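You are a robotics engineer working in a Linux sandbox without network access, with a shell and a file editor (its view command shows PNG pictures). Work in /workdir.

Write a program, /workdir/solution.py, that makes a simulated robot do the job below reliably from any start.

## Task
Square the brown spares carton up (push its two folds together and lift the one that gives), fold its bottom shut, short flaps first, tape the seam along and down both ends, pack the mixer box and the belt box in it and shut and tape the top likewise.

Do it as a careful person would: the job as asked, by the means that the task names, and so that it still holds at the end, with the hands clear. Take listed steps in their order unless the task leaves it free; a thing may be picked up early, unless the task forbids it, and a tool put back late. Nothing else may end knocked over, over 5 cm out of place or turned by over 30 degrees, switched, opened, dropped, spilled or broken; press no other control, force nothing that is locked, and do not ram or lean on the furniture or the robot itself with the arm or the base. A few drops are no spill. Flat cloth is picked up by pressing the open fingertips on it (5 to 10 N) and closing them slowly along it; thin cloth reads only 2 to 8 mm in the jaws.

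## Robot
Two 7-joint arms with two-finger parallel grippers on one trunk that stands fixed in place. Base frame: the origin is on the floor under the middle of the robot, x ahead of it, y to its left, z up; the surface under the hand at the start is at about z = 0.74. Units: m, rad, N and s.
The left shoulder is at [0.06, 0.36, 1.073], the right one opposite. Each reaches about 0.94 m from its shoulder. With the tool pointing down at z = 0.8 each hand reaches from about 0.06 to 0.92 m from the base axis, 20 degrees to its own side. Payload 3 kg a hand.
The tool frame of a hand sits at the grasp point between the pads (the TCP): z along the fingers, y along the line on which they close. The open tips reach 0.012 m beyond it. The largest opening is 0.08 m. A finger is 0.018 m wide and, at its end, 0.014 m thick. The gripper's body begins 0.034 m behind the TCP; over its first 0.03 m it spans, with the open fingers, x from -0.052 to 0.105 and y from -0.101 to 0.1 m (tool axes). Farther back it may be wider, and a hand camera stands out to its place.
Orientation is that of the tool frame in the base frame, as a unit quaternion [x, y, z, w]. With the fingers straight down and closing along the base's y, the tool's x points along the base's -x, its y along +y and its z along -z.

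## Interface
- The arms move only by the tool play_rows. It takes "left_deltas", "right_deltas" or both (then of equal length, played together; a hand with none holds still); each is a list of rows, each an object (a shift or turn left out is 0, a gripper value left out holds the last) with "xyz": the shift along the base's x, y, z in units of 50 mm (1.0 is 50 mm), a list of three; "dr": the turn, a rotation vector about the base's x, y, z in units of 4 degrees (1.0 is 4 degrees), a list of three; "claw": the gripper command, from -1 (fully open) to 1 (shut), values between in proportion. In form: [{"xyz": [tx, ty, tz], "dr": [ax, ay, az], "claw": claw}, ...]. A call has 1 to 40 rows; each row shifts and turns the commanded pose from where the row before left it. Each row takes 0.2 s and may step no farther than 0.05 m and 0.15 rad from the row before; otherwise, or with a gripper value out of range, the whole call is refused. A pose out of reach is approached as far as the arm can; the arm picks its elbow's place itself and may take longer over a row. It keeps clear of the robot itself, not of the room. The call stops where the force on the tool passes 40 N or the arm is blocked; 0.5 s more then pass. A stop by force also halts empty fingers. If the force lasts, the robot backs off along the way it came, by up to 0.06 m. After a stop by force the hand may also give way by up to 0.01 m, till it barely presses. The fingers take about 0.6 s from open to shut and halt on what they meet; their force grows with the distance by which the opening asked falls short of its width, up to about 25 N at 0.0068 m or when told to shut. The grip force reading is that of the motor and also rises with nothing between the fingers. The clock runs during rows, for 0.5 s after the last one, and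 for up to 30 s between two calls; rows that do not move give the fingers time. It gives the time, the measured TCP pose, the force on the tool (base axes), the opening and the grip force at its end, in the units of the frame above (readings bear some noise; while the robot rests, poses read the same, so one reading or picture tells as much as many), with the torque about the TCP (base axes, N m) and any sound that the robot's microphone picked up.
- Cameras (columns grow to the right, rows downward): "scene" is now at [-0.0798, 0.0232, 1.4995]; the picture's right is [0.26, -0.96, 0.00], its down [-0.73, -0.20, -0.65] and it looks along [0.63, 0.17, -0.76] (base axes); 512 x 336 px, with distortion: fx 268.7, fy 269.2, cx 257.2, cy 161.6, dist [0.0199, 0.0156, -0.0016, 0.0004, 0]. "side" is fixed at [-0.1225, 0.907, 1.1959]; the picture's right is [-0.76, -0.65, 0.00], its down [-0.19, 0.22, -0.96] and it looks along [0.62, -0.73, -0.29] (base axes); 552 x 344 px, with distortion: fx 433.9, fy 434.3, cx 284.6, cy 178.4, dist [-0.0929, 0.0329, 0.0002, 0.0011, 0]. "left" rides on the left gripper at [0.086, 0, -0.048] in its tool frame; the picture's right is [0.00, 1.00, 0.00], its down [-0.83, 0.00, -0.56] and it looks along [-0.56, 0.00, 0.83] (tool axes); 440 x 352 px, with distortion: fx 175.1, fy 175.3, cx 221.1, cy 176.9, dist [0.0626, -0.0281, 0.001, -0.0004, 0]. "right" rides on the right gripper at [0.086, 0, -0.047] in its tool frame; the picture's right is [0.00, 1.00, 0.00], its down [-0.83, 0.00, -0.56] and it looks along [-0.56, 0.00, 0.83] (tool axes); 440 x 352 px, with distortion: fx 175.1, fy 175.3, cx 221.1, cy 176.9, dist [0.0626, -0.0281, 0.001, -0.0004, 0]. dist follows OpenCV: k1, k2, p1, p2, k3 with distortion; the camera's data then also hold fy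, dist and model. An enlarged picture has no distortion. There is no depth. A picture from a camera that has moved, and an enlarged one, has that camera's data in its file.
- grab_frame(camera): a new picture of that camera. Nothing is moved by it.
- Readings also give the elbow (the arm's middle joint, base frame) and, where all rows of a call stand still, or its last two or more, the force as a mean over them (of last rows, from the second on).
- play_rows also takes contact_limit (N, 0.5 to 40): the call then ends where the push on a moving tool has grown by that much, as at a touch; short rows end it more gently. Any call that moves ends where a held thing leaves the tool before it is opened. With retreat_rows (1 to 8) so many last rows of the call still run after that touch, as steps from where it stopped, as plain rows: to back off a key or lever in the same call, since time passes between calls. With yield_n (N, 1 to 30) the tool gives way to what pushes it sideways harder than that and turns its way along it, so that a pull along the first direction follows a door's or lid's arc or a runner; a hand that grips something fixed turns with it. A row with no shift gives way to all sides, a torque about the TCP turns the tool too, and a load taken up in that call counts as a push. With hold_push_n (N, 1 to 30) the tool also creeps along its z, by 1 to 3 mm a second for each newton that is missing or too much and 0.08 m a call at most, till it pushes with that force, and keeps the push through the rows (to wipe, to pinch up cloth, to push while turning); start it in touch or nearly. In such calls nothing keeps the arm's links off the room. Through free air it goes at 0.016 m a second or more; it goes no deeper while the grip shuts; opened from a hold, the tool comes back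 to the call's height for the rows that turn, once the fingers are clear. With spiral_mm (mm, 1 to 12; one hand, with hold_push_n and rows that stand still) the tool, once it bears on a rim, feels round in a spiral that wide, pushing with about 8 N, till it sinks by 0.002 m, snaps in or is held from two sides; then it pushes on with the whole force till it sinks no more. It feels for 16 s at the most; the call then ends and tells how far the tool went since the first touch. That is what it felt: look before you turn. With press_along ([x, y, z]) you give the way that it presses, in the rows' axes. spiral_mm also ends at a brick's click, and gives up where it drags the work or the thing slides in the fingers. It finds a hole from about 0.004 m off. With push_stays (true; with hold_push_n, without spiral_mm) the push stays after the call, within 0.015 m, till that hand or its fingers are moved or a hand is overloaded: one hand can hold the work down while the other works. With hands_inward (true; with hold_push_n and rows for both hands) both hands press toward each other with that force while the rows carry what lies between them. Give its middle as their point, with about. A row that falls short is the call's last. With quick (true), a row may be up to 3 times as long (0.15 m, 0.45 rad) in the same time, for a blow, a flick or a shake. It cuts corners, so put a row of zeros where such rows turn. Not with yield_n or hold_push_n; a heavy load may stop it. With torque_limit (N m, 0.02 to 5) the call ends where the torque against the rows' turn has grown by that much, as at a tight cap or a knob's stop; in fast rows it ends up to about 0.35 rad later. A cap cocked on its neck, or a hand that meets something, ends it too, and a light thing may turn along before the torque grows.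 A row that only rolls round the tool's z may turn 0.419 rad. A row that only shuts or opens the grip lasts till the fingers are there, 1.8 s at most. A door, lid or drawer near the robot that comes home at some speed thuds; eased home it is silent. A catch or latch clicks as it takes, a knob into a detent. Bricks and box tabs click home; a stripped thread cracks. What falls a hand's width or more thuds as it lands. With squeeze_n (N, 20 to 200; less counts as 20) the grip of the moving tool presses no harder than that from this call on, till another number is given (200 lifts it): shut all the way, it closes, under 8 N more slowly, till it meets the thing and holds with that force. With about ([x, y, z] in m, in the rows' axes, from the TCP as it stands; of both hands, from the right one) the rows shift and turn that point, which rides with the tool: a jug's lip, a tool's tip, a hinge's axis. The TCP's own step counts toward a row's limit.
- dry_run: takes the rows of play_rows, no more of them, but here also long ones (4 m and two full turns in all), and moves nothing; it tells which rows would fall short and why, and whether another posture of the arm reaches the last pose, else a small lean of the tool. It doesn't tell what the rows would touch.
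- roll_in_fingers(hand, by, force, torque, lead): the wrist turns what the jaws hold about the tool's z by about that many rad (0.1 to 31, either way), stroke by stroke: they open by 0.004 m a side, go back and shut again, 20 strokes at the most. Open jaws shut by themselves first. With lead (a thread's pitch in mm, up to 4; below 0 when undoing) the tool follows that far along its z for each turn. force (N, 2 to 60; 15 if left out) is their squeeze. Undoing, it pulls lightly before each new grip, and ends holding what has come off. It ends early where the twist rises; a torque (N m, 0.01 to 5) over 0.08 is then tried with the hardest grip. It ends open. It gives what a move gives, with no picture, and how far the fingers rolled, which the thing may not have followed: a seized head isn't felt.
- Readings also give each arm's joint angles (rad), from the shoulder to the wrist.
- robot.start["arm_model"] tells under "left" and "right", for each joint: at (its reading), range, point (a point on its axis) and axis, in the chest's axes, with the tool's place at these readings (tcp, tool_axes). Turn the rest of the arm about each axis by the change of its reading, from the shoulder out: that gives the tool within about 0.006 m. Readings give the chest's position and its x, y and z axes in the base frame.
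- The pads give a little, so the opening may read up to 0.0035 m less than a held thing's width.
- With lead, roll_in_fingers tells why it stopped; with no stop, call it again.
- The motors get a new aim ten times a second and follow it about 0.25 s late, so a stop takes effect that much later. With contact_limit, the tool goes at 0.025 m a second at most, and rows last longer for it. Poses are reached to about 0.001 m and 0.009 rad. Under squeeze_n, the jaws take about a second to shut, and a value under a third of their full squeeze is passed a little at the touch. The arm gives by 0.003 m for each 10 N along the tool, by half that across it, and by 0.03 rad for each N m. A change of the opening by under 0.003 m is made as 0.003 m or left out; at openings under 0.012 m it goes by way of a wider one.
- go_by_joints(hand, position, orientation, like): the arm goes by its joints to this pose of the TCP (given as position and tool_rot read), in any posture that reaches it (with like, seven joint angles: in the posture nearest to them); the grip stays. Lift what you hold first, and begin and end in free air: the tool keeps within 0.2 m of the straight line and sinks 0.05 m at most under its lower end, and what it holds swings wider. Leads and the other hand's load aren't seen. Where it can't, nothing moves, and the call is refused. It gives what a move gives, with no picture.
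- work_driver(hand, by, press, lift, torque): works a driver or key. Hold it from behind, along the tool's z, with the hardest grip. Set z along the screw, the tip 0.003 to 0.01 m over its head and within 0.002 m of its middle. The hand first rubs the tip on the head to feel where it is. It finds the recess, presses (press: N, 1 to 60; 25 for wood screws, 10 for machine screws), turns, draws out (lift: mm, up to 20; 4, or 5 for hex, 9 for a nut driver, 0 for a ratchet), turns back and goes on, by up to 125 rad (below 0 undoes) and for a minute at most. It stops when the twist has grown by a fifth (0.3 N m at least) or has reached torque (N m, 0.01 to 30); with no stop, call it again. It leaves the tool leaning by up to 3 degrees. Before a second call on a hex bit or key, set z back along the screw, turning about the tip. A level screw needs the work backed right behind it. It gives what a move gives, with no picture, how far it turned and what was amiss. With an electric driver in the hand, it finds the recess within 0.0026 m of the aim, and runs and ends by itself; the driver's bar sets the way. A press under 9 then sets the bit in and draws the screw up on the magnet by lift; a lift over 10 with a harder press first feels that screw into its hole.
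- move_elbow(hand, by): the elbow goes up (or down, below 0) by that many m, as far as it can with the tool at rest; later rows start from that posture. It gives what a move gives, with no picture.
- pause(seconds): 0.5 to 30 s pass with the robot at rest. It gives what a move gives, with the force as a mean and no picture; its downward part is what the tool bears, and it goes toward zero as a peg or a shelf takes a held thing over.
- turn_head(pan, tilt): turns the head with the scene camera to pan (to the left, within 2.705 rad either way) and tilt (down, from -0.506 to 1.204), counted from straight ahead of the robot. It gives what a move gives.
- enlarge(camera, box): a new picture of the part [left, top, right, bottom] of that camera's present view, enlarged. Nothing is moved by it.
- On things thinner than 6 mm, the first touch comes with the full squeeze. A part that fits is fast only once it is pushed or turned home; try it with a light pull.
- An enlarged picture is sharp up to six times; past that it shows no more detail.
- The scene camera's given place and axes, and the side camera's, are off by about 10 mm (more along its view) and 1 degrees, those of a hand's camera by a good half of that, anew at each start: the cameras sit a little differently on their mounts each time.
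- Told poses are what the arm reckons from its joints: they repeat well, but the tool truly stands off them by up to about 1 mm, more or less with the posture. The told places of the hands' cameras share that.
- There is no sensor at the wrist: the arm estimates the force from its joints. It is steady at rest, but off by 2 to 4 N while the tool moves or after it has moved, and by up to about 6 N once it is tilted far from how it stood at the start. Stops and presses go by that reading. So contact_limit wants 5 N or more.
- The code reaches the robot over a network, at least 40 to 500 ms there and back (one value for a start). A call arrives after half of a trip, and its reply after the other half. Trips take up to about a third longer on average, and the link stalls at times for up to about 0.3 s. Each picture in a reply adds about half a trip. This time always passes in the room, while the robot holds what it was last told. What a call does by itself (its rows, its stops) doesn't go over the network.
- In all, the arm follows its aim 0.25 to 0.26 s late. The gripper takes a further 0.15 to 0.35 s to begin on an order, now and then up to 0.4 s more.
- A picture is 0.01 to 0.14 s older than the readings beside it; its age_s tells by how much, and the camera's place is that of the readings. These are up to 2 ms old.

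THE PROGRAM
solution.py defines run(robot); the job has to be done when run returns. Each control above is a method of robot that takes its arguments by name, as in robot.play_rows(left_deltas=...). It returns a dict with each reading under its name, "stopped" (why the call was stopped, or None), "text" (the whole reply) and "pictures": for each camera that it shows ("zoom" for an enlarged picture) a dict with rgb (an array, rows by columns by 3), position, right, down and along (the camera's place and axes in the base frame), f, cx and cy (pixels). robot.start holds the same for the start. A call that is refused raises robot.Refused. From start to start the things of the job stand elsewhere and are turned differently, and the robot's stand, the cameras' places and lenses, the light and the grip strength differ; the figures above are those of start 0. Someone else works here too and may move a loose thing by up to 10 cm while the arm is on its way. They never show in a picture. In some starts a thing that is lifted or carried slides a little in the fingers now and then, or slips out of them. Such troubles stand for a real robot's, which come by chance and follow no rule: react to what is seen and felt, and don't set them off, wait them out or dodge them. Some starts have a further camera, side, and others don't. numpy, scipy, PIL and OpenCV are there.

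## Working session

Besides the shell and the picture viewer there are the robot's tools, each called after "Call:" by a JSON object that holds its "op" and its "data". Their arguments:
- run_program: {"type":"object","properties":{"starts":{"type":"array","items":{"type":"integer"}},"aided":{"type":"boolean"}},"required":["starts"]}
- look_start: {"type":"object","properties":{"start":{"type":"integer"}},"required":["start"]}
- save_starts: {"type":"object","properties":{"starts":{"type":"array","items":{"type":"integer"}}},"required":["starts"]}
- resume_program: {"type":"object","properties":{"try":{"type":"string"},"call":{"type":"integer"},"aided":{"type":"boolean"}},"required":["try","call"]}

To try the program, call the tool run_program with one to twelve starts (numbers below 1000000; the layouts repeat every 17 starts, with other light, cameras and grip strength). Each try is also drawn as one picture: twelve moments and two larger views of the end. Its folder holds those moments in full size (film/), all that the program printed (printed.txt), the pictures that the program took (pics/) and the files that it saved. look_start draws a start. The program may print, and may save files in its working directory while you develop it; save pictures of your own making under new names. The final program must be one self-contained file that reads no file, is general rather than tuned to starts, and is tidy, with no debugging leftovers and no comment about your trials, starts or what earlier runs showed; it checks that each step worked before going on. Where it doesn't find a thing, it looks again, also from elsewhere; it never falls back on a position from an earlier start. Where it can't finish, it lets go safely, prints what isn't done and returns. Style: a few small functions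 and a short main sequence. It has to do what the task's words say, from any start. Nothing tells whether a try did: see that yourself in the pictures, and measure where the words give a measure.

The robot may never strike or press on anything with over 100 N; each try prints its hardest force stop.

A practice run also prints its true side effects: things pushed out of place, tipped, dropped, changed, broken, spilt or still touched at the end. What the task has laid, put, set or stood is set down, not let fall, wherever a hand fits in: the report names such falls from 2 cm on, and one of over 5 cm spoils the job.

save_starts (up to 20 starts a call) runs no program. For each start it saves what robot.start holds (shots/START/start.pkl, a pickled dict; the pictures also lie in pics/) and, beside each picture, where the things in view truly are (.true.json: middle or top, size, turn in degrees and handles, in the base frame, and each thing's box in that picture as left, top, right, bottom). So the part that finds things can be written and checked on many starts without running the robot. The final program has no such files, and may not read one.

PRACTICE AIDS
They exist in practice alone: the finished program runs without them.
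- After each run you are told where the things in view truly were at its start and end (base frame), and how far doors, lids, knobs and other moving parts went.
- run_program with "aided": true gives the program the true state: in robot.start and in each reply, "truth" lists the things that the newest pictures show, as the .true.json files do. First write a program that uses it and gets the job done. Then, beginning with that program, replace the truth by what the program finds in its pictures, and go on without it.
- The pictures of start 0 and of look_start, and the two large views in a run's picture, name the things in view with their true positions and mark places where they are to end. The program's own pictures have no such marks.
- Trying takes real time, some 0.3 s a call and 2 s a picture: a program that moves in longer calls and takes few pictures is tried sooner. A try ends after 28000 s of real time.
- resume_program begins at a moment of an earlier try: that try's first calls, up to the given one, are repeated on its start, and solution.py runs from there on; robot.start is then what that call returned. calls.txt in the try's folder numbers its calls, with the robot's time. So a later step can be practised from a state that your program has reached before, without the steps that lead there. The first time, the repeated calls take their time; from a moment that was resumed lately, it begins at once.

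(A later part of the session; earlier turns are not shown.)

```bash
cd /workdir; head -c 29000 skills.py
```

```text
# Making room

def reach(hand, pose):
    return np.hypot(pose[0, 3] - 0.06, pose[1, 3] - (0.36 if hand == "left" else -0.36))


def free_table(worker, *movable):
    """A test of whether a patch of the table is bare, but for these things."""
    view = worker.look("scene")
    free = view.mask("table")
    for seen in movable:
        free |= cv2.dilate(view.silhouette(seen.thing.parts, seen.pose), np.ones((7, 7)))
    return lambda pose, xs, ys: view.mean(free, [block(xs, ys, [0])], pose) > 0.995


def pick(worker, hand, thing, pose, hold, width):
    """Grips a loose thing, `hold` being the tool's pose in its frame. Returns where the thing was."""
    worker.move(gap=0.08, settle=1, **{hand: [raised(pose @ hold, 0.3), raised(pose @ hold, 0.1)]})
    pose = worker.confirm(thing, pose, hand)
    worker.move(touch=8, settle=1, **{hand: [raised(pose @ hold, 0.08), pose @ hold]})
    if distance(worker.pose(hand), pose @ hold) > 0.005:
        raise Trouble("the fingers met the " + thing.name)
    worker.grip(hand, width)
    return pose


def carry(worker, hand, thing, pose, goal, hold, width):
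    """Takes a thing to another place, low over the table."""
    pose = pick(worker, hand, thing, pose, hold, width)
    worker.move(step=0.02, **{hand: [shift(z=0.047) @ T @ hold for T in [pose] + way_between(pose, goal)]})
    worker.set_down(hand, goal @ hold, 0.08)
    worker.park()


def set_aside(worker, thing, line):
    """Takes a box to the left of the line."""
    seen = worker.find(thing)
    if seen.pose[1, 3] > line:
        return
    pose, free = seen.pose, free_table(worker, seen)
    hand, bearing, yaw, lean = ("left", 110, 90, 0) if reach("left", pose) < 0.77 else ("right", 200, 270, 15)
    goals = [spot(x, line + y, yaw) for x in np.arange(0.34, 0.73, 0.02) for y in (0.06, 0.04, 0.02, 0.1, 0.14)]
    goals = [goal for goal in goals if reach(hand, goal) < 0.75 and free(goal, both_ways(thing.size[0] / 2 + 0.01), both_ways(0.07))]
    if not goals:
        raise Trouble("there is no room for the " + thing.name)
    goal = min(goals, key=lambda T: abs(T[0, 3] - pose[0, 3]) + 2 * abs(T[1, 3] - line - 0.06))
    if hand == "right":
        worker.move(left=[shift(-0.05, 0.38) @ PARK["left"]])
    carry(worker, hand, thing, facing(pose, bearing), goal, tips(0, 0, thing.size[2] - 0.02, 0, lean), thing.size[1])


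def drag_flat(worker, flat, goal):
    """Slides the flat carton toward the goal under the fingertips of both hands."""
    start = facing(flat, -60)
    change = np.clip(wrap(yaw_of(goal) - yaw_of(flat)), -135 - yaw_of(start), 15 - yaw_of(start))
    way, press = way_between(start, spot(*goal[:2, 3], yaw_of(start) + change)), lambda z: tips(-0.12, 0, z, 180)
    worker.both(start, [press(0.12), press(0.06)], gap=0.06)
    worker.confirm(FLAT, flat)
    worker.both(start, [press(0.018)], step=0.02)
    worker.both(start, [press(0.0045)], step=0.004, settle=2)
    worker.both(way, [press(0.0045)], step=0.015, swing=0.06, settle=2)
    worker.both(way[-1], [press(0.1)])
    worker.park()


def make_room(worker):
    """Chooses where to work, clear of the gun and of what stands behind, and takes the flat carton there."""
    worker.park()
    flat = worker.find_flat()
    gun_side = (GUN.corners @ worker.find(GUN).pose.T)[:, 1].max()
    boxes = sorted(map(worker.find, (MIXER, BELT)), key=lambda seen: -seen.pose[1, 3])
    free, y = free_table(worker, flat, *boxes), max(-0.11, gun_side + 0.15)
    x = next((x for x in np.arange(0.555, 0.46, -0.005) if free(spot(x, y, 0), (0, 0.245), both_ways(0.12))), 0.46)
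    worker.places["carton"] = spot(x, y, -10)
    goal = spot(min(0.55, x + 0.065), max(-0.13, gun_side + 0.235), -90)
    for seen in boxes:
        persist(worker, set_aside, seen.thing, goal[1, 3] + 0.31)
    for _ in range(5):
        if distance(flat.pose, goal) < 0.02 and abs(wrap(yaw_of(flat.pose) + 90)) < 5:
            return flat
        drag_flat(worker, flat.pose, goal)
        flat = worker.find_flat()
    raise Trouble("the flat carton does not slide")


# Squaring up and turning the carton

def square_up(worker, flat):
    """Pushes the two folds together, lifts the one that gives, and bends the carton past square so that it rests square."""
    base = flat.pose @ shift(-(LENGTH + WIDTH) / 2)

    def stop(inward, z=0.0015):
        return base @ tips(inward - 0.009, 0, z, 180)

    def behind(angle):
        return stop(0.002 - max(0, 0.043 - 0.059 / np.tan(np.radians(angle))))

    def lifter(angle, inward=0.0, lean=0.0, press=0.0):
        c, s = cs(angle)
        fold = shift(LENGTH + (WIDTH - press) * c - inward, 0, CARD + (WIDTH - press) * s)
        return base @ fold @ tips(0, 0, 0, 0, -lean) @ shift(0.009 + 0.003 * min(1, angle / 60), 0, 0.007 if angle else 0.0015)

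    beside = lifter(0, -0.012)
    worker.move(left=[stop(-0.012, 0.12), stop(-0.012, 0.05)], right=[raised(beside, 0.13), raised(beside, 0.06)], gap=0.06)
    worker.confirm(FLAT, flat.pose)
    worker.move(left=[stop(-0.012, 0.018)], right=[shift(z=0.017) @ beside], step=0.02)
    worker.move(left=[stop(-0.012), stop(0.012)], right=[beside, lifter(0, 0.012)], step=0.004, settle=2)
    stages = [(7, 0.012, 0), (12, 0.008, 0), (20, 0.005, 0), (28, 0.003, 5), (36, 0.002, 10), (45, 0.002, 15)]
    worker.move(left=[stop(inward) for _, inward, _ in stages], right=[lifter(*stage) for stage in stages], step=0.005)
    stages = [(52, 20, 0), (60, 25, 0), (70, 32, 0), (80, 40, 0.001), (85, 45, 0.002), (90, 45, 0.004)]
    worker.move(left=[behind(angle) for angle, _, _ in stages],
                right=[lifter(angle, 0.002, lean, press) for angle, lean, press in stages], step=0.006, settle=2)
    worker.move(left=[stop(-0.05, 0.008), stop(-0.06, 0.05), stop(-0.19, 0.15)])
    worker.move(right=[lifter(angle, 0, 45, 0.005) for angle in (95, 102, 110, 118, 125, 130, 135)], step=0.008)
    worker.call("pause", seconds=15)
    back = [(130, 0.005), (125, 0.005), (118, 0.004), (110, 0.003), (102, 0.002), (95, 0), (90, -0.004), (88, -0.02), (88, -0.08)]
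    worker.move(right=[lifter(angle, min(0, press / 2), 45, press) for angle, press in back], step=0.01)


def swing_up(worker, carton, yaw, lean):
    """Stands the lying carton on its far end, at the work place, by its upper near flap."""
    lying, (_, long, high) = carton.pose, carton.thing.size
    hold = shift(0, 0.016 - long / 2, (high - CARD) / 2) @ turn(X, -90) @ turn(Z, 180) @ turn(Y, -lean)
    grasp = lying @ shift(z=high / 2) @ hold
    worker.move(left=[shift(z=0.08) @ grasp @ shift(z=-0.06), grasp @ shift(z=-0.045)], gap=0.05)
    worker.confirm(carton.thing, lying)
    worker.move(left=[grasp], step=0.02)
    worker.grip("left", CARD)
    across, way = step_between(lying, worker.places["carton"])[0], []
    for k in np.linspace(0, 1, 10):
        c, s = cs(90 * k)
        middle = shift(*(k * across)) @ lying @ shift(z=0.015 + (long * s + high * c) / 2)
        way.append(middle @ turn(Z, k * (yaw - yaw_of(lying))) @ turn(X, -90 * k) @ hold)
    worker.move(left=way, step=0.025, swing=0.1, settle=2)
    worker.set_down("left", shift(z=-0.015) @ way[-1], 0.05)
    worker.move(left=[shift(z=0.08) @ way[-1]])


def lay_on_end(worker, carton):
    """Gives the carton a quarter turn between the two hands, its taped bottom going to the far side."""
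    long, high = LENGTH + 2 * CARD, UPSIDE_DOWN + CARD

    def hand(side, angle, out, up=0.0):
        c, s = cs(angle)
        middle = carton.pose @ shift(z=up + (high * c + long * s) / 2) @ turn(Y, angle)
        return middle @ shift(-0.05, 0, 0.055) @ turn(Y, -40) @ tips(0, side * (WIDTH / 2 + CARD + out), 0, -side * 90, -87)

    def play(way, **options):
        worker.move(left=[hand(1, *q) for q in way], right=[hand(-1, *q) for q in way], **options)

    play([(0, 0.06, 0.12), (0, 0.04)], gap=0.04)
    worker.confirm(carton.thing, carton.pose)
    play([(0, 0.018)])
    play([(0, -0.003)], step=0.004, settle=2)
    play([(angle, -0.003, 0.01) for angle in range(0, 91, 10)], step=0.015, swing=0.08, settle=2)
    play([(90, -0.003)], step=0.004)
    play([(90, 0.02)], step=0.008)
    play([(90, 0.05, 0.03), (90, 0.06, 0.12)])


def shunt(worker, carton, rim):
    """Turns the carton between the fingers of both hands, so that the right arm can follow its seam."""
    def side(out, up=0.0):
        return tips(0, WIDTH / 2 + CARD + 0.008 + out, rim - 0.025 + up, 90, 25)

    x, y = worker.places["carton"][:2, 3]
    goal = spot(carton.pose[0, 3], y, np.interp(x, [0.49, 0.55], [25, 20]))
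    way = way_between(carton.pose, goal)
    worker.both(carton.pose, [side(0.025, 0.14)], gap=0.08)
    worker.confirm(carton.thing, carton.pose)
    worker.both(carton.pose, [side(0.025)])
    worker.both(carton.pose, [side(0.0015)], step=0.004, settle=2)
    worker.both(way, [side(0.0015)], step=0.01, swing=0.05, settle=2)
    worker.both(way[-1], [side(0.02)], step=0.008)
    worker.both(way[-1], [side(0.025, 0.12)])


# Flaps

def on_flap(crease, angle, along, lean, pad, face=1):
    """Where the fingertips' middle is, (outward, up), when they touch a flap `along` from its crease."""
    c, s = cs(angle)
    off = face * (pad * abs(cs(angle + lean)[0]) + (CARD if face > 0 else 0))
    return crease[0] - along * s + off * c, crease[1] + along * c + off * s


def on_long_flap(rim, angle, lean, face, off=0.0, up=0.0):
    y, z = on_flap((WIDTH / 2, rim), angle, 0.053, lean, 0.009, face)
    return tips(0, y + off, z + up, 90, lean)


def fold_short_flaps(worker, carton, rim):
    """Bends both far into the carton, so that they spring back to level."""
    lean, frame = 12, carton.pose @ turn(Z, 180)

    def push(angle, out=0.0, up=0.0):
        x, z = on_flap((LENGTH / 2, rim - 0.004), angle, np.interp(angle, [10, 75], [0.064, 0.042]), lean, 0.007)
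        return shift(x + out, 0, z + up) @ turn(Y, lean) @ shift(0.047) @ tips(0, 0, 0, 270)

    worker.both(frame, [push(0, 0.015, 0.05)], gap=0.08)
    worker.confirm(carton.thing, carton.pose)
    worker.both(frame, [push(0, 0.015)] + [push(angle) for angle in range(0, 91, 10)], step=0.01)
    worker.both(frame, [push(angle) for angle in (105, 120, 135, 148, 158)], step=0.008)
    worker.call("pause", seconds=5)
    worker.both(frame, [push(angle) for angle in (135, 110, 90)] + [push(80, 0.005, 0.01), push(80, 0.02, 0.11)], step=0.015)


def fold_long_flaps(worker, carton, rim):
    def push(angle, off=0.0, up=0.0):
        return on_long_flap(rim, angle, np.interp(angle, [-50, 0], [50, 32]), 1, off, up)

    start = carton.thing.usual[-1]
    worker.both(carton.pose, [push(start, 0.04, 0.09)], gap=0.06)
    worker.confirm(carton.thing, carton.pose)
    worker.both(carton.pose, [push(start, 0.04)])
    worker.both(carton.pose, [push(angle) for angle in np.linspace(start, 78, 9)], step=0.01, swing=0.08)
    worker.both(carton.pose, [push(94)], step=0.002)
    worker.call("pause", seconds=20)
    worker.both(carton.pose, [push(angle) for angle in (75, 60, 45)] + [push(30, 0.01), push(30, 0.02, 0.1)], step=0.015)


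def spread_long_flaps(worker, carton):
    def push(angle, off=0.0, up=0.0):
        return on_long_flap(UPRIGHT, -angle, 22, -1, off, up)

    worker.both(carton.pose, [push(0, -0.018, 0.09)], gap=0.06)
    worker.confirm(carton.thing, carton.pose)
    worker.both(carton.pose, [push(0, -0.018)] + [push(angle) for angle in range(0, 106, 15)], step=0.01)
    worker.call("pause", seconds=3)
    worker.both(carton.pose, [push(angle) for angle in (80, 55, 35)] + [push(25, 0, 0.1)], step=0.015)


# Packing

def pack(worker, carton, thing, floor):
    """Sets a box across the middle of the carton, `floor` over the table."""
    hold = tips(0, 0, thing.size[2] - 0.014, 0, -12)
    pose = pick(worker, "left", thing, facing(worker.find(thing).pose, 110), hold, thing.size[1])
    goal = carton.pose @ shift(z=floor) @ turn(Z, 90) @ hold
    over = shift(z=0.205 - floor) @ goal
    worker.move(left=[shift(z=0.205) @ pose @ hold, over], settle=2)
    worker.confirm(carton.thing, carton.pose)
    worker.set_down("left", goal, 0.075)
    worker.move(left=[over], step=0.02)


# Taping

GRIP_AT, HANDLE = 0.055, 0.022      # how far along the gun's handle it is held, and the handle's width
GUN_HOLD, END, TAIL = tips(GRIP_AT, 0, 0.015, 180), LENGTH / 2 + CARD, 0.046


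def handle_slope(worker):
    """The angle at which the gun's handle leaves the pads, from its width under the right hand's camera."""
    view, row = worker.look("right"), 40
    patches = cv2.connectedComponents(np.uint8(view.tint[row - 20:row + 20, :, 0] > 0.65), connectivity=4)[1]
    width = np.median((patches == max(1, np.median(patches[:, int(view.middle[0])]))).sum(1))
    if not 0.4 < width / view.f < 1.2:
        raise Trouble("the gun is not in the hand")
    point = np.array([0, row - view.middle[1], view.f, width / HANDLE])
    x, _, z, _ = np.linalg.solve(worker.pose("right"), view.frame() @ point / point[3])
    return -np.degrees(np.arctan2(z + 0.012, x))


class Roller:
    """Moves the gun by the place of its roller, x along and z over the seam. The handle leans in the way of travel.
    The arm and the grip give, so the roller presses by being sent deeper than the card."""
    RADIUS = 0.0105

    def __init__(self, worker, lid):
        self.worker, self.lid, self.length, self.sag = worker, lid, 0.235 - GRIP_AT, 0.0

    def in_tool(self):
        return turn(Y, self.sag) @ shift(-self.length, -0.0345)

    def at(self, x, z, lean):
        roller = self.lid @ shift(x, 0, z) @ turn(Y, -lean) @ turn(X, -90) @ turn(Z, -90)
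        return roller @ np.linalg.inv(self.in_tool())

    def place(self):
        return np.linalg.solve(self.lid, self.worker.pose("right") @ self.in_tool())[[0, 2], 3]

    def go(self, *places, step=0.003, **options):
        self.worker.move(right=[self.at(*place) for place in places], step=step, **options)

    def far(self, z, depth):
        return END + self.RADIUS - depth, z, -3

    def top(self, x, lean=-5):
        return x, self.RADIUS - 0.005, lean

    def near(self, z, depth, lean=52):
        return depth - END - self.RADIUS, z, lean

    def catch(self):
        """Rolls up the far wall, starting anew and harder till the tape is heard to pay out."""
        for depth in (0.01, 0.012, 0.015):
            self.go(self.far(-TAIL, -0.014), step=0.02)
            self.worker.sounds = ""
            self.go(self.far(-TAIL, depth), self.far(0.01 - TAIL, depth + 0.001))
            if "rip" in self.worker.sounds:
                return self.go(self.far(-0.002, depth + 0.005), step=0.004)
            self.go(self.far(0.01 - TAIL, -0.014), step=0.008)
        raise Trouble("the tape does not catch")

    def feel_top(self, x):
        """Presses on the seam and learns the gun's length from it."""
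        for _ in range(4):
            self.go(self.top(x), settle=2)
            off = self.place()[1] - self.RADIUS
            self.length += off
            if abs(off) < 0.0012:
                return
        raise Trouble("the roller does not meet the carton")

    def cut(self):
        """Tips the gun till its blade parts the tape."""
        self.worker.sounds = ""
        for lean in range(47, 30, -3):
            c, s = cs(90 - lean)
            self.go(self.near(0.004 - TAIL, 0.0085 - max(0, 0.0255 * s - 0.013 * c - 0.012), lean), swing=0.03, settle=1)
            if "snap" in self.worker.sounds:
                break
        self.go(self.near(0.004 - TAIL, -0.03, lean), step=0.005)

    def leave(self):
        x, z = self.place()
        back = self.lid @ shift(0.03 * np.sign(x) * (z < 0)) @ np.linalg.solve(self.lid, self.worker.aim["right"])
        self.worker.move(right=[back, shift(z=0.08 - min(z, 0.08)) @ back, self.at(np.clip(x, -0.05, 0.1), 0.1, 0)], step=0.03)


def run_tape(worker, roller):
    """The left hand holds the long flaps down while the gun runs up the far end, along the seam and down the near end."""
    clamp, steady = roller.lid @ tips(-0.06, 0, 0, 180, 12), roller.lid @ tips(0.02, 0.06, 0, 90, 35)
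    roller.go((END + 0.027, 0.1, 0), (END + 0.027, 0.02, 0), step=0.04)
    worker.move(left=[shift(z=0.06) @ PARK["left"], shift(z=0.122) @ clamp, shift(z=0.057) @ clamp], gap=0.065)
    worker.move(left=[shift(z=-0.005) @ clamp], step=0.008, settle=2)
    roller.catch()
    roller.go((END - 0.004, 0.006, -5), (END - 0.008, 0.01, -5), (END - 0.015, 0.0095, -5), (END - 0.02, 0.007, -5))
    roller.feel_top(END - 0.023)
    roller.go(roller.top(0.07), step=0.005)
    worker.move(left=[shift(z=0.062) @ clamp, shift(z=0.065) @ steady, shift(z=0.015) @ steady], step=0.03)
    worker.move(left=[shift(z=-0.002) @ steady], step=0.004, settle=2)
    roller.go(roller.top(0.006 - END, 0), step=0.006)
    roller.go((-END - 0.004, 0.006, 15), (-END - 0.011, 0.001, 30), (-END - 0.0115, -0.006, 52), swing=0.04)
    roller.go(roller.near(-0.008, 0.005), roller.near(0.004 - TAIL, 0.008))
    roller.cut()


def tape_seam(worker, carton, rim):
    roller = Roller(worker, carton.pose @ shift(z=rim + CARD))
    home = worker.places.setdefault("gun", pick(worker, "right", GUN, worker.find(GUN).pose, GUN_HOLD, HANDLE))
    slope, grasp = handle_slope(worker), worker.aim["right"]
    worker.move(right=[shift(z=(rim + 0.16) * k * k) @ grasp for k in np.linspace(0.05, 1, 20)])
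    roller.go((0.05, 0.1, 0), step=0.02, swing=0.08, settle=2)
    roller.sag = handle_slope(worker) - slope
    worker.confirm(carton.thing, carton.pose)
    try:
        run_tape(worker, roller)
    finally:
        roller.leave()
    worker.move(left=[shift(z=0.085) @ worker.aim["left"], PARK["left"]])
    worker.put_back("right", home @ GUN_HOLD)


def return_gun(worker):
    """Sees to it that the gun lies where it was taken from."""
    home, pose = worker.places["gun"], worker.find(GUN).pose
    if distance(pose @ GUN_HOLD, home @ GUN_HOLD) > 0.025 or abs(wrap(yaw_of(pose) - yaw_of(home))) > 12:
        carry(worker, "right", GUN, pose, home, GUN_HOLD, HANDLE)
    del worker.places["gun"]


# The job

Step = namedtuple("Step", "name action result marks", defaults=[()])   # marks: cameras, part, paint, least share


def persist(worker, action, *arguments):
    for tries_left in (2, 1, 0):
        try:
            return action(worker, *arguments)
        except Trouble as trouble:
            print("Trouble:", trouble)
            worker.let_go()
            if not tries_left:
                raise


def achieve(worker, carton, step):
    """Does the step till the carton is seen to be as it should."""
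    for _ in range(4):
        either = step.result, carton.thing
        try:
            step.action(worker, carton)
            worker.park()
        except Trouble as trouble:
            print("Trouble:", trouble)
            worker.let_go()
            either = either if step.marks else either[::-1]
        carton = persist(worker, Worker.find_carton, *either)
        if carton.thing is step.result and all(showing(carton, *mark) > share for *mark, share in step.marks):
            return carton
    raise Trouble("it keeps failing")


def shutting(end, rim, long):
    """The steps that shut one end, its long flaps standing at the angle `long`."""
    strip, top = both_ways(0.01), rim + CARD
    tape = [(["scene", *HANDS], block(both_ways(END - 0.01), strip, [top]), "tape", 0.8),
            (["scene"], block([-END], strip, [top - 0.03, top - 0.01]), "tape", 0.6),
            (["left"], block([END], strip, [top - 0.03, top - 0.01]), "tape", 0.4)]
    return [Step("fold the %s's short flaps" % end, partial(fold_short_flaps, rim=rim), standing(rim, 88, long)),
            Step("fold the %s's long flaps" % end, partial(fold_long_flaps, rim=rim), standing(rim, 88, 50)),
            Step("turn the carton for taping", partial(shunt, rim=rim), standing(rim, 88, 60, play=40)),
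            Step("tape the " + end, partial(tape_seam, rim=rim), standing(rim, 90, 90), tape)]


def packing(thing, floor):
    mark = HANDS, thing.corners @ (shift(z=floor) @ turn(Z, 90)).T, thing.paints[0], 0.05
    return Step("pack the " + thing.name, partial(pack, thing=thing, floor=floor), standing(UPRIGHT, 0, -58), [mark])


def steps():
    return [Step("square the carton up", square_up, TUBE),
            Step("stand it bottom up", partial(swing_up, yaw=-10, lean=0), standing(UPSIDE_DOWN, 0, 0)),
            *shutting("bottom", UPSIDE_DOWN, 0),
            Step("lay it on its end", lay_on_end, ON_END),
            Step("stand it upright", partial(swing_up, yaw=-100, lean=20), standing(UPRIGHT, 0, 0)),
            Step("spread the long flaps", spread_long_flaps, standing(UPRIGHT, 0, -58)),
            packing(MIXER, 2 * CARD),
            packing(BELT, 2 * CARD + MIXER.size[2]),
            *shutting("top", UPRIGHT, -58)]
```

```bash
cd /workdir; tail -c +29001 skills.py; cat main.py aid.py; cat mk.sh rs.sh sm.sh lt.sh
```

```text
def run(robot):
    worker, left = Worker(robot), steps()
    try:
        carton = persist(worker, make_room)
        while left:
            carton = achieve(worker, carton, left[0])
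            if "gun" in worker.places:
                persist(worker, return_gun)
            left.pop(0)
        print("The carton is packed, shut and taped.")
    except Trouble as trouble:
        worker.let_go()
        print("Not done (%s): %s." % (trouble, "; ".join(step.name for step in left)))


# ---- development logging ----
import sys, time
np.set_printoptions(precision=3, suppress=True, linewidth=200)
TRUTH, LOG, COUNT = {}, open('log.txt', 'w', buffering=1), {'calls': 0, 'pic': 0}
def log(*a): print(*a, file=LOG)
_print = print
def print(*a, **k):
    _print(*a, **k)
    if not k: _print('#', COUNT['calls'], *a, file=LOG)
short_name = lambda t: t['name'].replace('brown spares carton', '').strip() or 'carton'
def state(now):
    T = {short_name(t): t for t in now.get('truth') or []}
    ab = lambda n: ''.join(w[0] for w in n.split()).replace('bbf', 'Bb').replace('btf', 'Bt')
    a = ' '.join('%s=%d' % (ab(n), t['now']) for n, t in sorted(T.items()) if 'now' in t and abs(t['now']) >= 1.5 and n not in ('back wall', 'right wall'))
    c = T.get('carton'); return a + ('' if c is None else ' %s y%d t%d' % (c['centre'], c['yaw'], c['tilt']))
def in_hand(w):
    g = [t for t in w.now.get('truth') or [] if t['name'] == 'red tape gun']
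    if not g or not 0.019 < w.now['right_finger_gap'] < 0.03: return ''
    c, h = (np.linalg.solve(w.pose('right'), [*p, 1])[:3] * 1e3 for p in (g[0]['centre'], g[0]['handles'][0]))
    d = c - h
    return 'GUN h%s sag%.1f tw%.1f' % (h.round().astype(int), np.degrees(np.arctan2(d[2], -d[0])), np.degrees(np.arctan2(d[1], -d[0])) - 10.6)
_call = Arms.call
def _call2(self, control, **k):
    COUNT['calls'] += 1
    reply = _call(self, control, **k)
    for t in reply.get('truth') or []: TRUTH[short_name(t)] = t
    if control in ('enlarge', 'grab_frame'): log(COUNT['calls'], '   pic', k.get('camera')); return reply
    f = sys._getframe(1)
    while f.f_code.co_name in ('move', 'both', 'go', 'play', 'press', 'jaws', 'attempt') and f.f_back: f = f.f_back
    n = self.now
    log(COUNT['calls'], '%s:%d' % (f.f_code.co_name, f.f_lineno), control if control != 'play_rows' else '', 't%.0f' % n['time_s'],
        *['%s%s F%s g%.1f' % (h[0].upper(), np.array(n[h + '_position']), np.array(n[h + '_force']).round().astype(int), n[h + '_finger_gap'] * 1e3) for h in HANDS if h + '_deltas' in k],
        reply.get('heard') or '', '|', in_hand(self), state(n), ('STOP ' + reply['stopped'][8:100]) if reply.get('stopped') else '', ' '.join(l for l in reply['text'].split('\n') if 'short' in l)[-260:])
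    return reply
Arms.call = _call2
def true_pose(thing):
    if thing is GUN: g = TRUTH['red tape gun']; return spot(*g['handles'][0][:2], g['yaw'])
    if thing in (MIXER, BELT): g = TRUTH[thing.name]; return spot(*g['centre'][:2], g['yaw'])
    c = TRUTH['carton']
    if thing is FLAT: return spot(*c['centre'][:2], c['yaw']) @ shift(0.075)
    if thing is TUBE: return spot(*c['centre'][:2], c['yaw'])
    if thing is ON_END: raise KeyError
    return spot(*(np.array(c['centre'][:2]) + TRUTH['back wall']['centre'][:2]) / 2, wrap(c['yaw'], 180))
_fit = fit
def fit(thing, views, guess, fixes=None):
    seen = _fit(thing, views, guess, fixes); s = Seen(thing, fit.last[0], 0, 0, 0, 0)
    try: D = np.linalg.inv(true_pose(thing)) @ s.pose; e = 'err(%.1f %.1f %.1f)' % (D[0, 3] * 1e3, D[1, 3] * 1e3, wrap(yaw_of(D), 180))
    except KeyError: e = ''
    log('      fit', thing.name, ''.join(v.camera[0] for v in views), 'OK' if seen else 'NO', s.pose[:2, 3], '%.1f' % yaw_of(s.pose), fit.last[1].round().astype(int), fit.note, e)
    if fixes: log('      FIXES', {c: [round(float(x), 5) for x in v] for c, v in fixes.items()})
    return seen
_achieve = achieve
_showing, _handle = showing, handle_slope
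def showing(*a):
    r = _showing(*a); log('      mark', a[1], a[3], round(r, 2)); return r
def handle_slope(w):
    H = _handle(w); log('      handle slope %.1f grip %.0f' % (H, w.now['right_finger_force'])); return H
def achieve(worker, carton, step):
    log('=====', step.name, 'after call', COUNT['calls'], 'PLACES', {k: [round(float(x), 4) for x in (*T[:2, 3], yaw_of(T))] for k, T in worker.places.items()})
    return _achieve(worker, carton, step)
def sizes(robot):
    robot.start['pictures'] = {c: {'rgb': np.zeros(s)} for c, s in dict(scene=(336, 512), left=(352, 440), right=(352, 440)).items()}
def resume(robot, fixes, places, first, last=99):
    sizes(robot); worker, left = Worker(robot), steps()
    worker.fixes.update({c: np.array(v) for c, v in fixes.items()}); worker.places.update({k: spot(*v) for k, v in places.items()})
    worker.park()
    carton = worker.find_carton(left[first - 1].result if first else FLAT)
    for step in left[first:last + 1]:
        carton = achieve(worker, carton, step)
    return worker, carton
#!/bin/bash
# ./mk.sh : logging build ; ./mk.sh - <<E ... : logging build with own run ; ./mk.sh final
cd /workdir
if [ "$1" = final ]; then cat core.py eyes.py skills.py main.py | grep -v "fit.note" > solution.py
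elif [ "$1" = - ]; then cat core.py eyes.py skills.py aid.py - > solution.py
else cat core.py eyes.py skills.py main.py aid.py > solution.py; fi
python3 -m py_compile solution.py && python3 -m pyflakes solution.py 2>/dev/null
#!/bin/bash
# ./rs.sh RUN FIRST [LAST] : build a resume program with the fixes and places of that run
cd /workdir; L=runs/$1/log.txt; [ -f $L ] || L=$(ls runs/$1*/log.txt | head -1)
F=$(grep FIXES $L | tail -1 | sed 's/.*FIXES //'); P=$(grep PLACES $L | head -1 | sed 's/.*PLACES //')
./mk.sh - <<EE
def run(robot):
    log('FIXES', $F)
    try: resume(robot, $F, $P, $2, ${3:-99})
    except Trouble as t: print('GAVE UP', t)
EE
#!/bin/bash
# ./sm.sh RUN : one summary per start
for d in runs/$1*; do echo "== $d: $(grep -c '^[0-9]' $d/log.txt) calls; steps $(grep -c ===== $d/log.txt)"; grep -E '^# |=====' $d/log.txt | awk '/^=====/{s=$0; sub(/ after call.*/,"",s); sub(/===== /,"",s); next} {print "  [" s "] " substr($0,1,150)}' | head -${2:-8}; done
#!/bin/bash
# ./lt.sh RUN FROM TO [width]: log without flap angles that are as expected
./lg.sh $1 $2 $3 700 | sed -E 's/(Bb|fbf|lbf|rbf|Bt|ftf|ltf|rtf)=(88|89|90|91) //g; s/ lw=(87|88)//; s/ g[0-9.]+ R/ R/; s/ t90//; s/; the commanded.*//' | cut -c1-${4:-170}
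```

```bash
cd /workdir; cat lg.sh; ./sm.sh 067 12
```

```text
#!/bin/bash
# ./lg.sh RUNDIR FROM TO : compact log between calls
awk -v a=$2 -v b=$3 '{ if ($1 ~ /^[0-9]+$/) c=$1; if (c>=a && c<=b) print }' $( [ -f runs/$1/log.txt ] && echo runs/$1/log.txt || ls runs/$1*/log.txt ) | grep -vE "   pic|park:|look_round|FIXES|draw_back" | sed -E 's/ +/ /g; s/\[ /[/g; s/([^0-9])0\.([0-9])/\1.\2/g' | cut -c1-${4:-200}
== runs/067_start34: 550 calls; steps 15
  [tape the top] # 451 Trouble: a pose was out of reach
  [tape the top] # 497 Trouble: a pose was out of reach
  [tape the top] # 512 Trouble: the carton is not as it should be
  [tape the top] # 523 Trouble: the carton is not as it should be
  [tape the top] # 534 Trouble: the carton is not as it should be
  [tape the top] # 550 Not done (the carton is not as it should be): tape the top.
== runs/067_start43: 459 calls; steps 15
  [tape the bottom] # 158 Trouble: stopped in row 9 (right hand): the held thing left the tool; the commanded pose is now the measured one
  [tape the bottom] # 203 Trouble: a pose was out of reach
  [tape the top] # 396 Trouble: stopped in row 13 (right hand): the force on the tool passed its limit at 40 N (the readings are from after the stop); the commanded po
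  [tape the top] # 459 The carton is packed, shut and taped.
== runs/067_start47: 313 calls; steps 6
  [] # 30 Trouble: stopped in row 15 (left hand): the held thing left the tool; the commanded pose is now the measured one
  [tape the bottom] # 226 Trouble: a pose was out of reach
  [tape the bottom] # 257 Trouble: a pose was out of reach
  [tape the bottom] # 261 Cut short: stopped in row 32 (right hand): the held thing left the tool; the commanded pose is now the measured one
  [tape the bottom] # 287 Trouble: a pose was out of reach
  [tape the bottom] # 313 Not done (it keeps failing): tape the bottom; lay it on its end; stand it upright; spread the long flaps; pack the mixer box; pack the belt box;
== runs/067_start48: 548 calls; steps 15
  [tape the bottom] # 174 Trouble: the tape does not catch
  [tape the bottom] # 179 Cut short: something is in the way of setting down
  [tape the bottom] # 199 Trouble: stopped in row 9 (right hand): the held thing left the tool; the commanded pose is now the measured one
  [pack the belt box] # 337 Trouble: stopped in row 6 (left hand): the held thing left the tool; the commanded pose is now the measured one
  [tape the top] # 477 Trouble: stopped in row 13 (right hand): the held thing left the tool; the commanded pose is now the measured one
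  [tape the top] # 518 Trouble: a pose was out of reach
  [tape the top] # 528 Cut short: a pose was out of reach
  [tape the top] # 548 The carton is packed, shut and taped.
```

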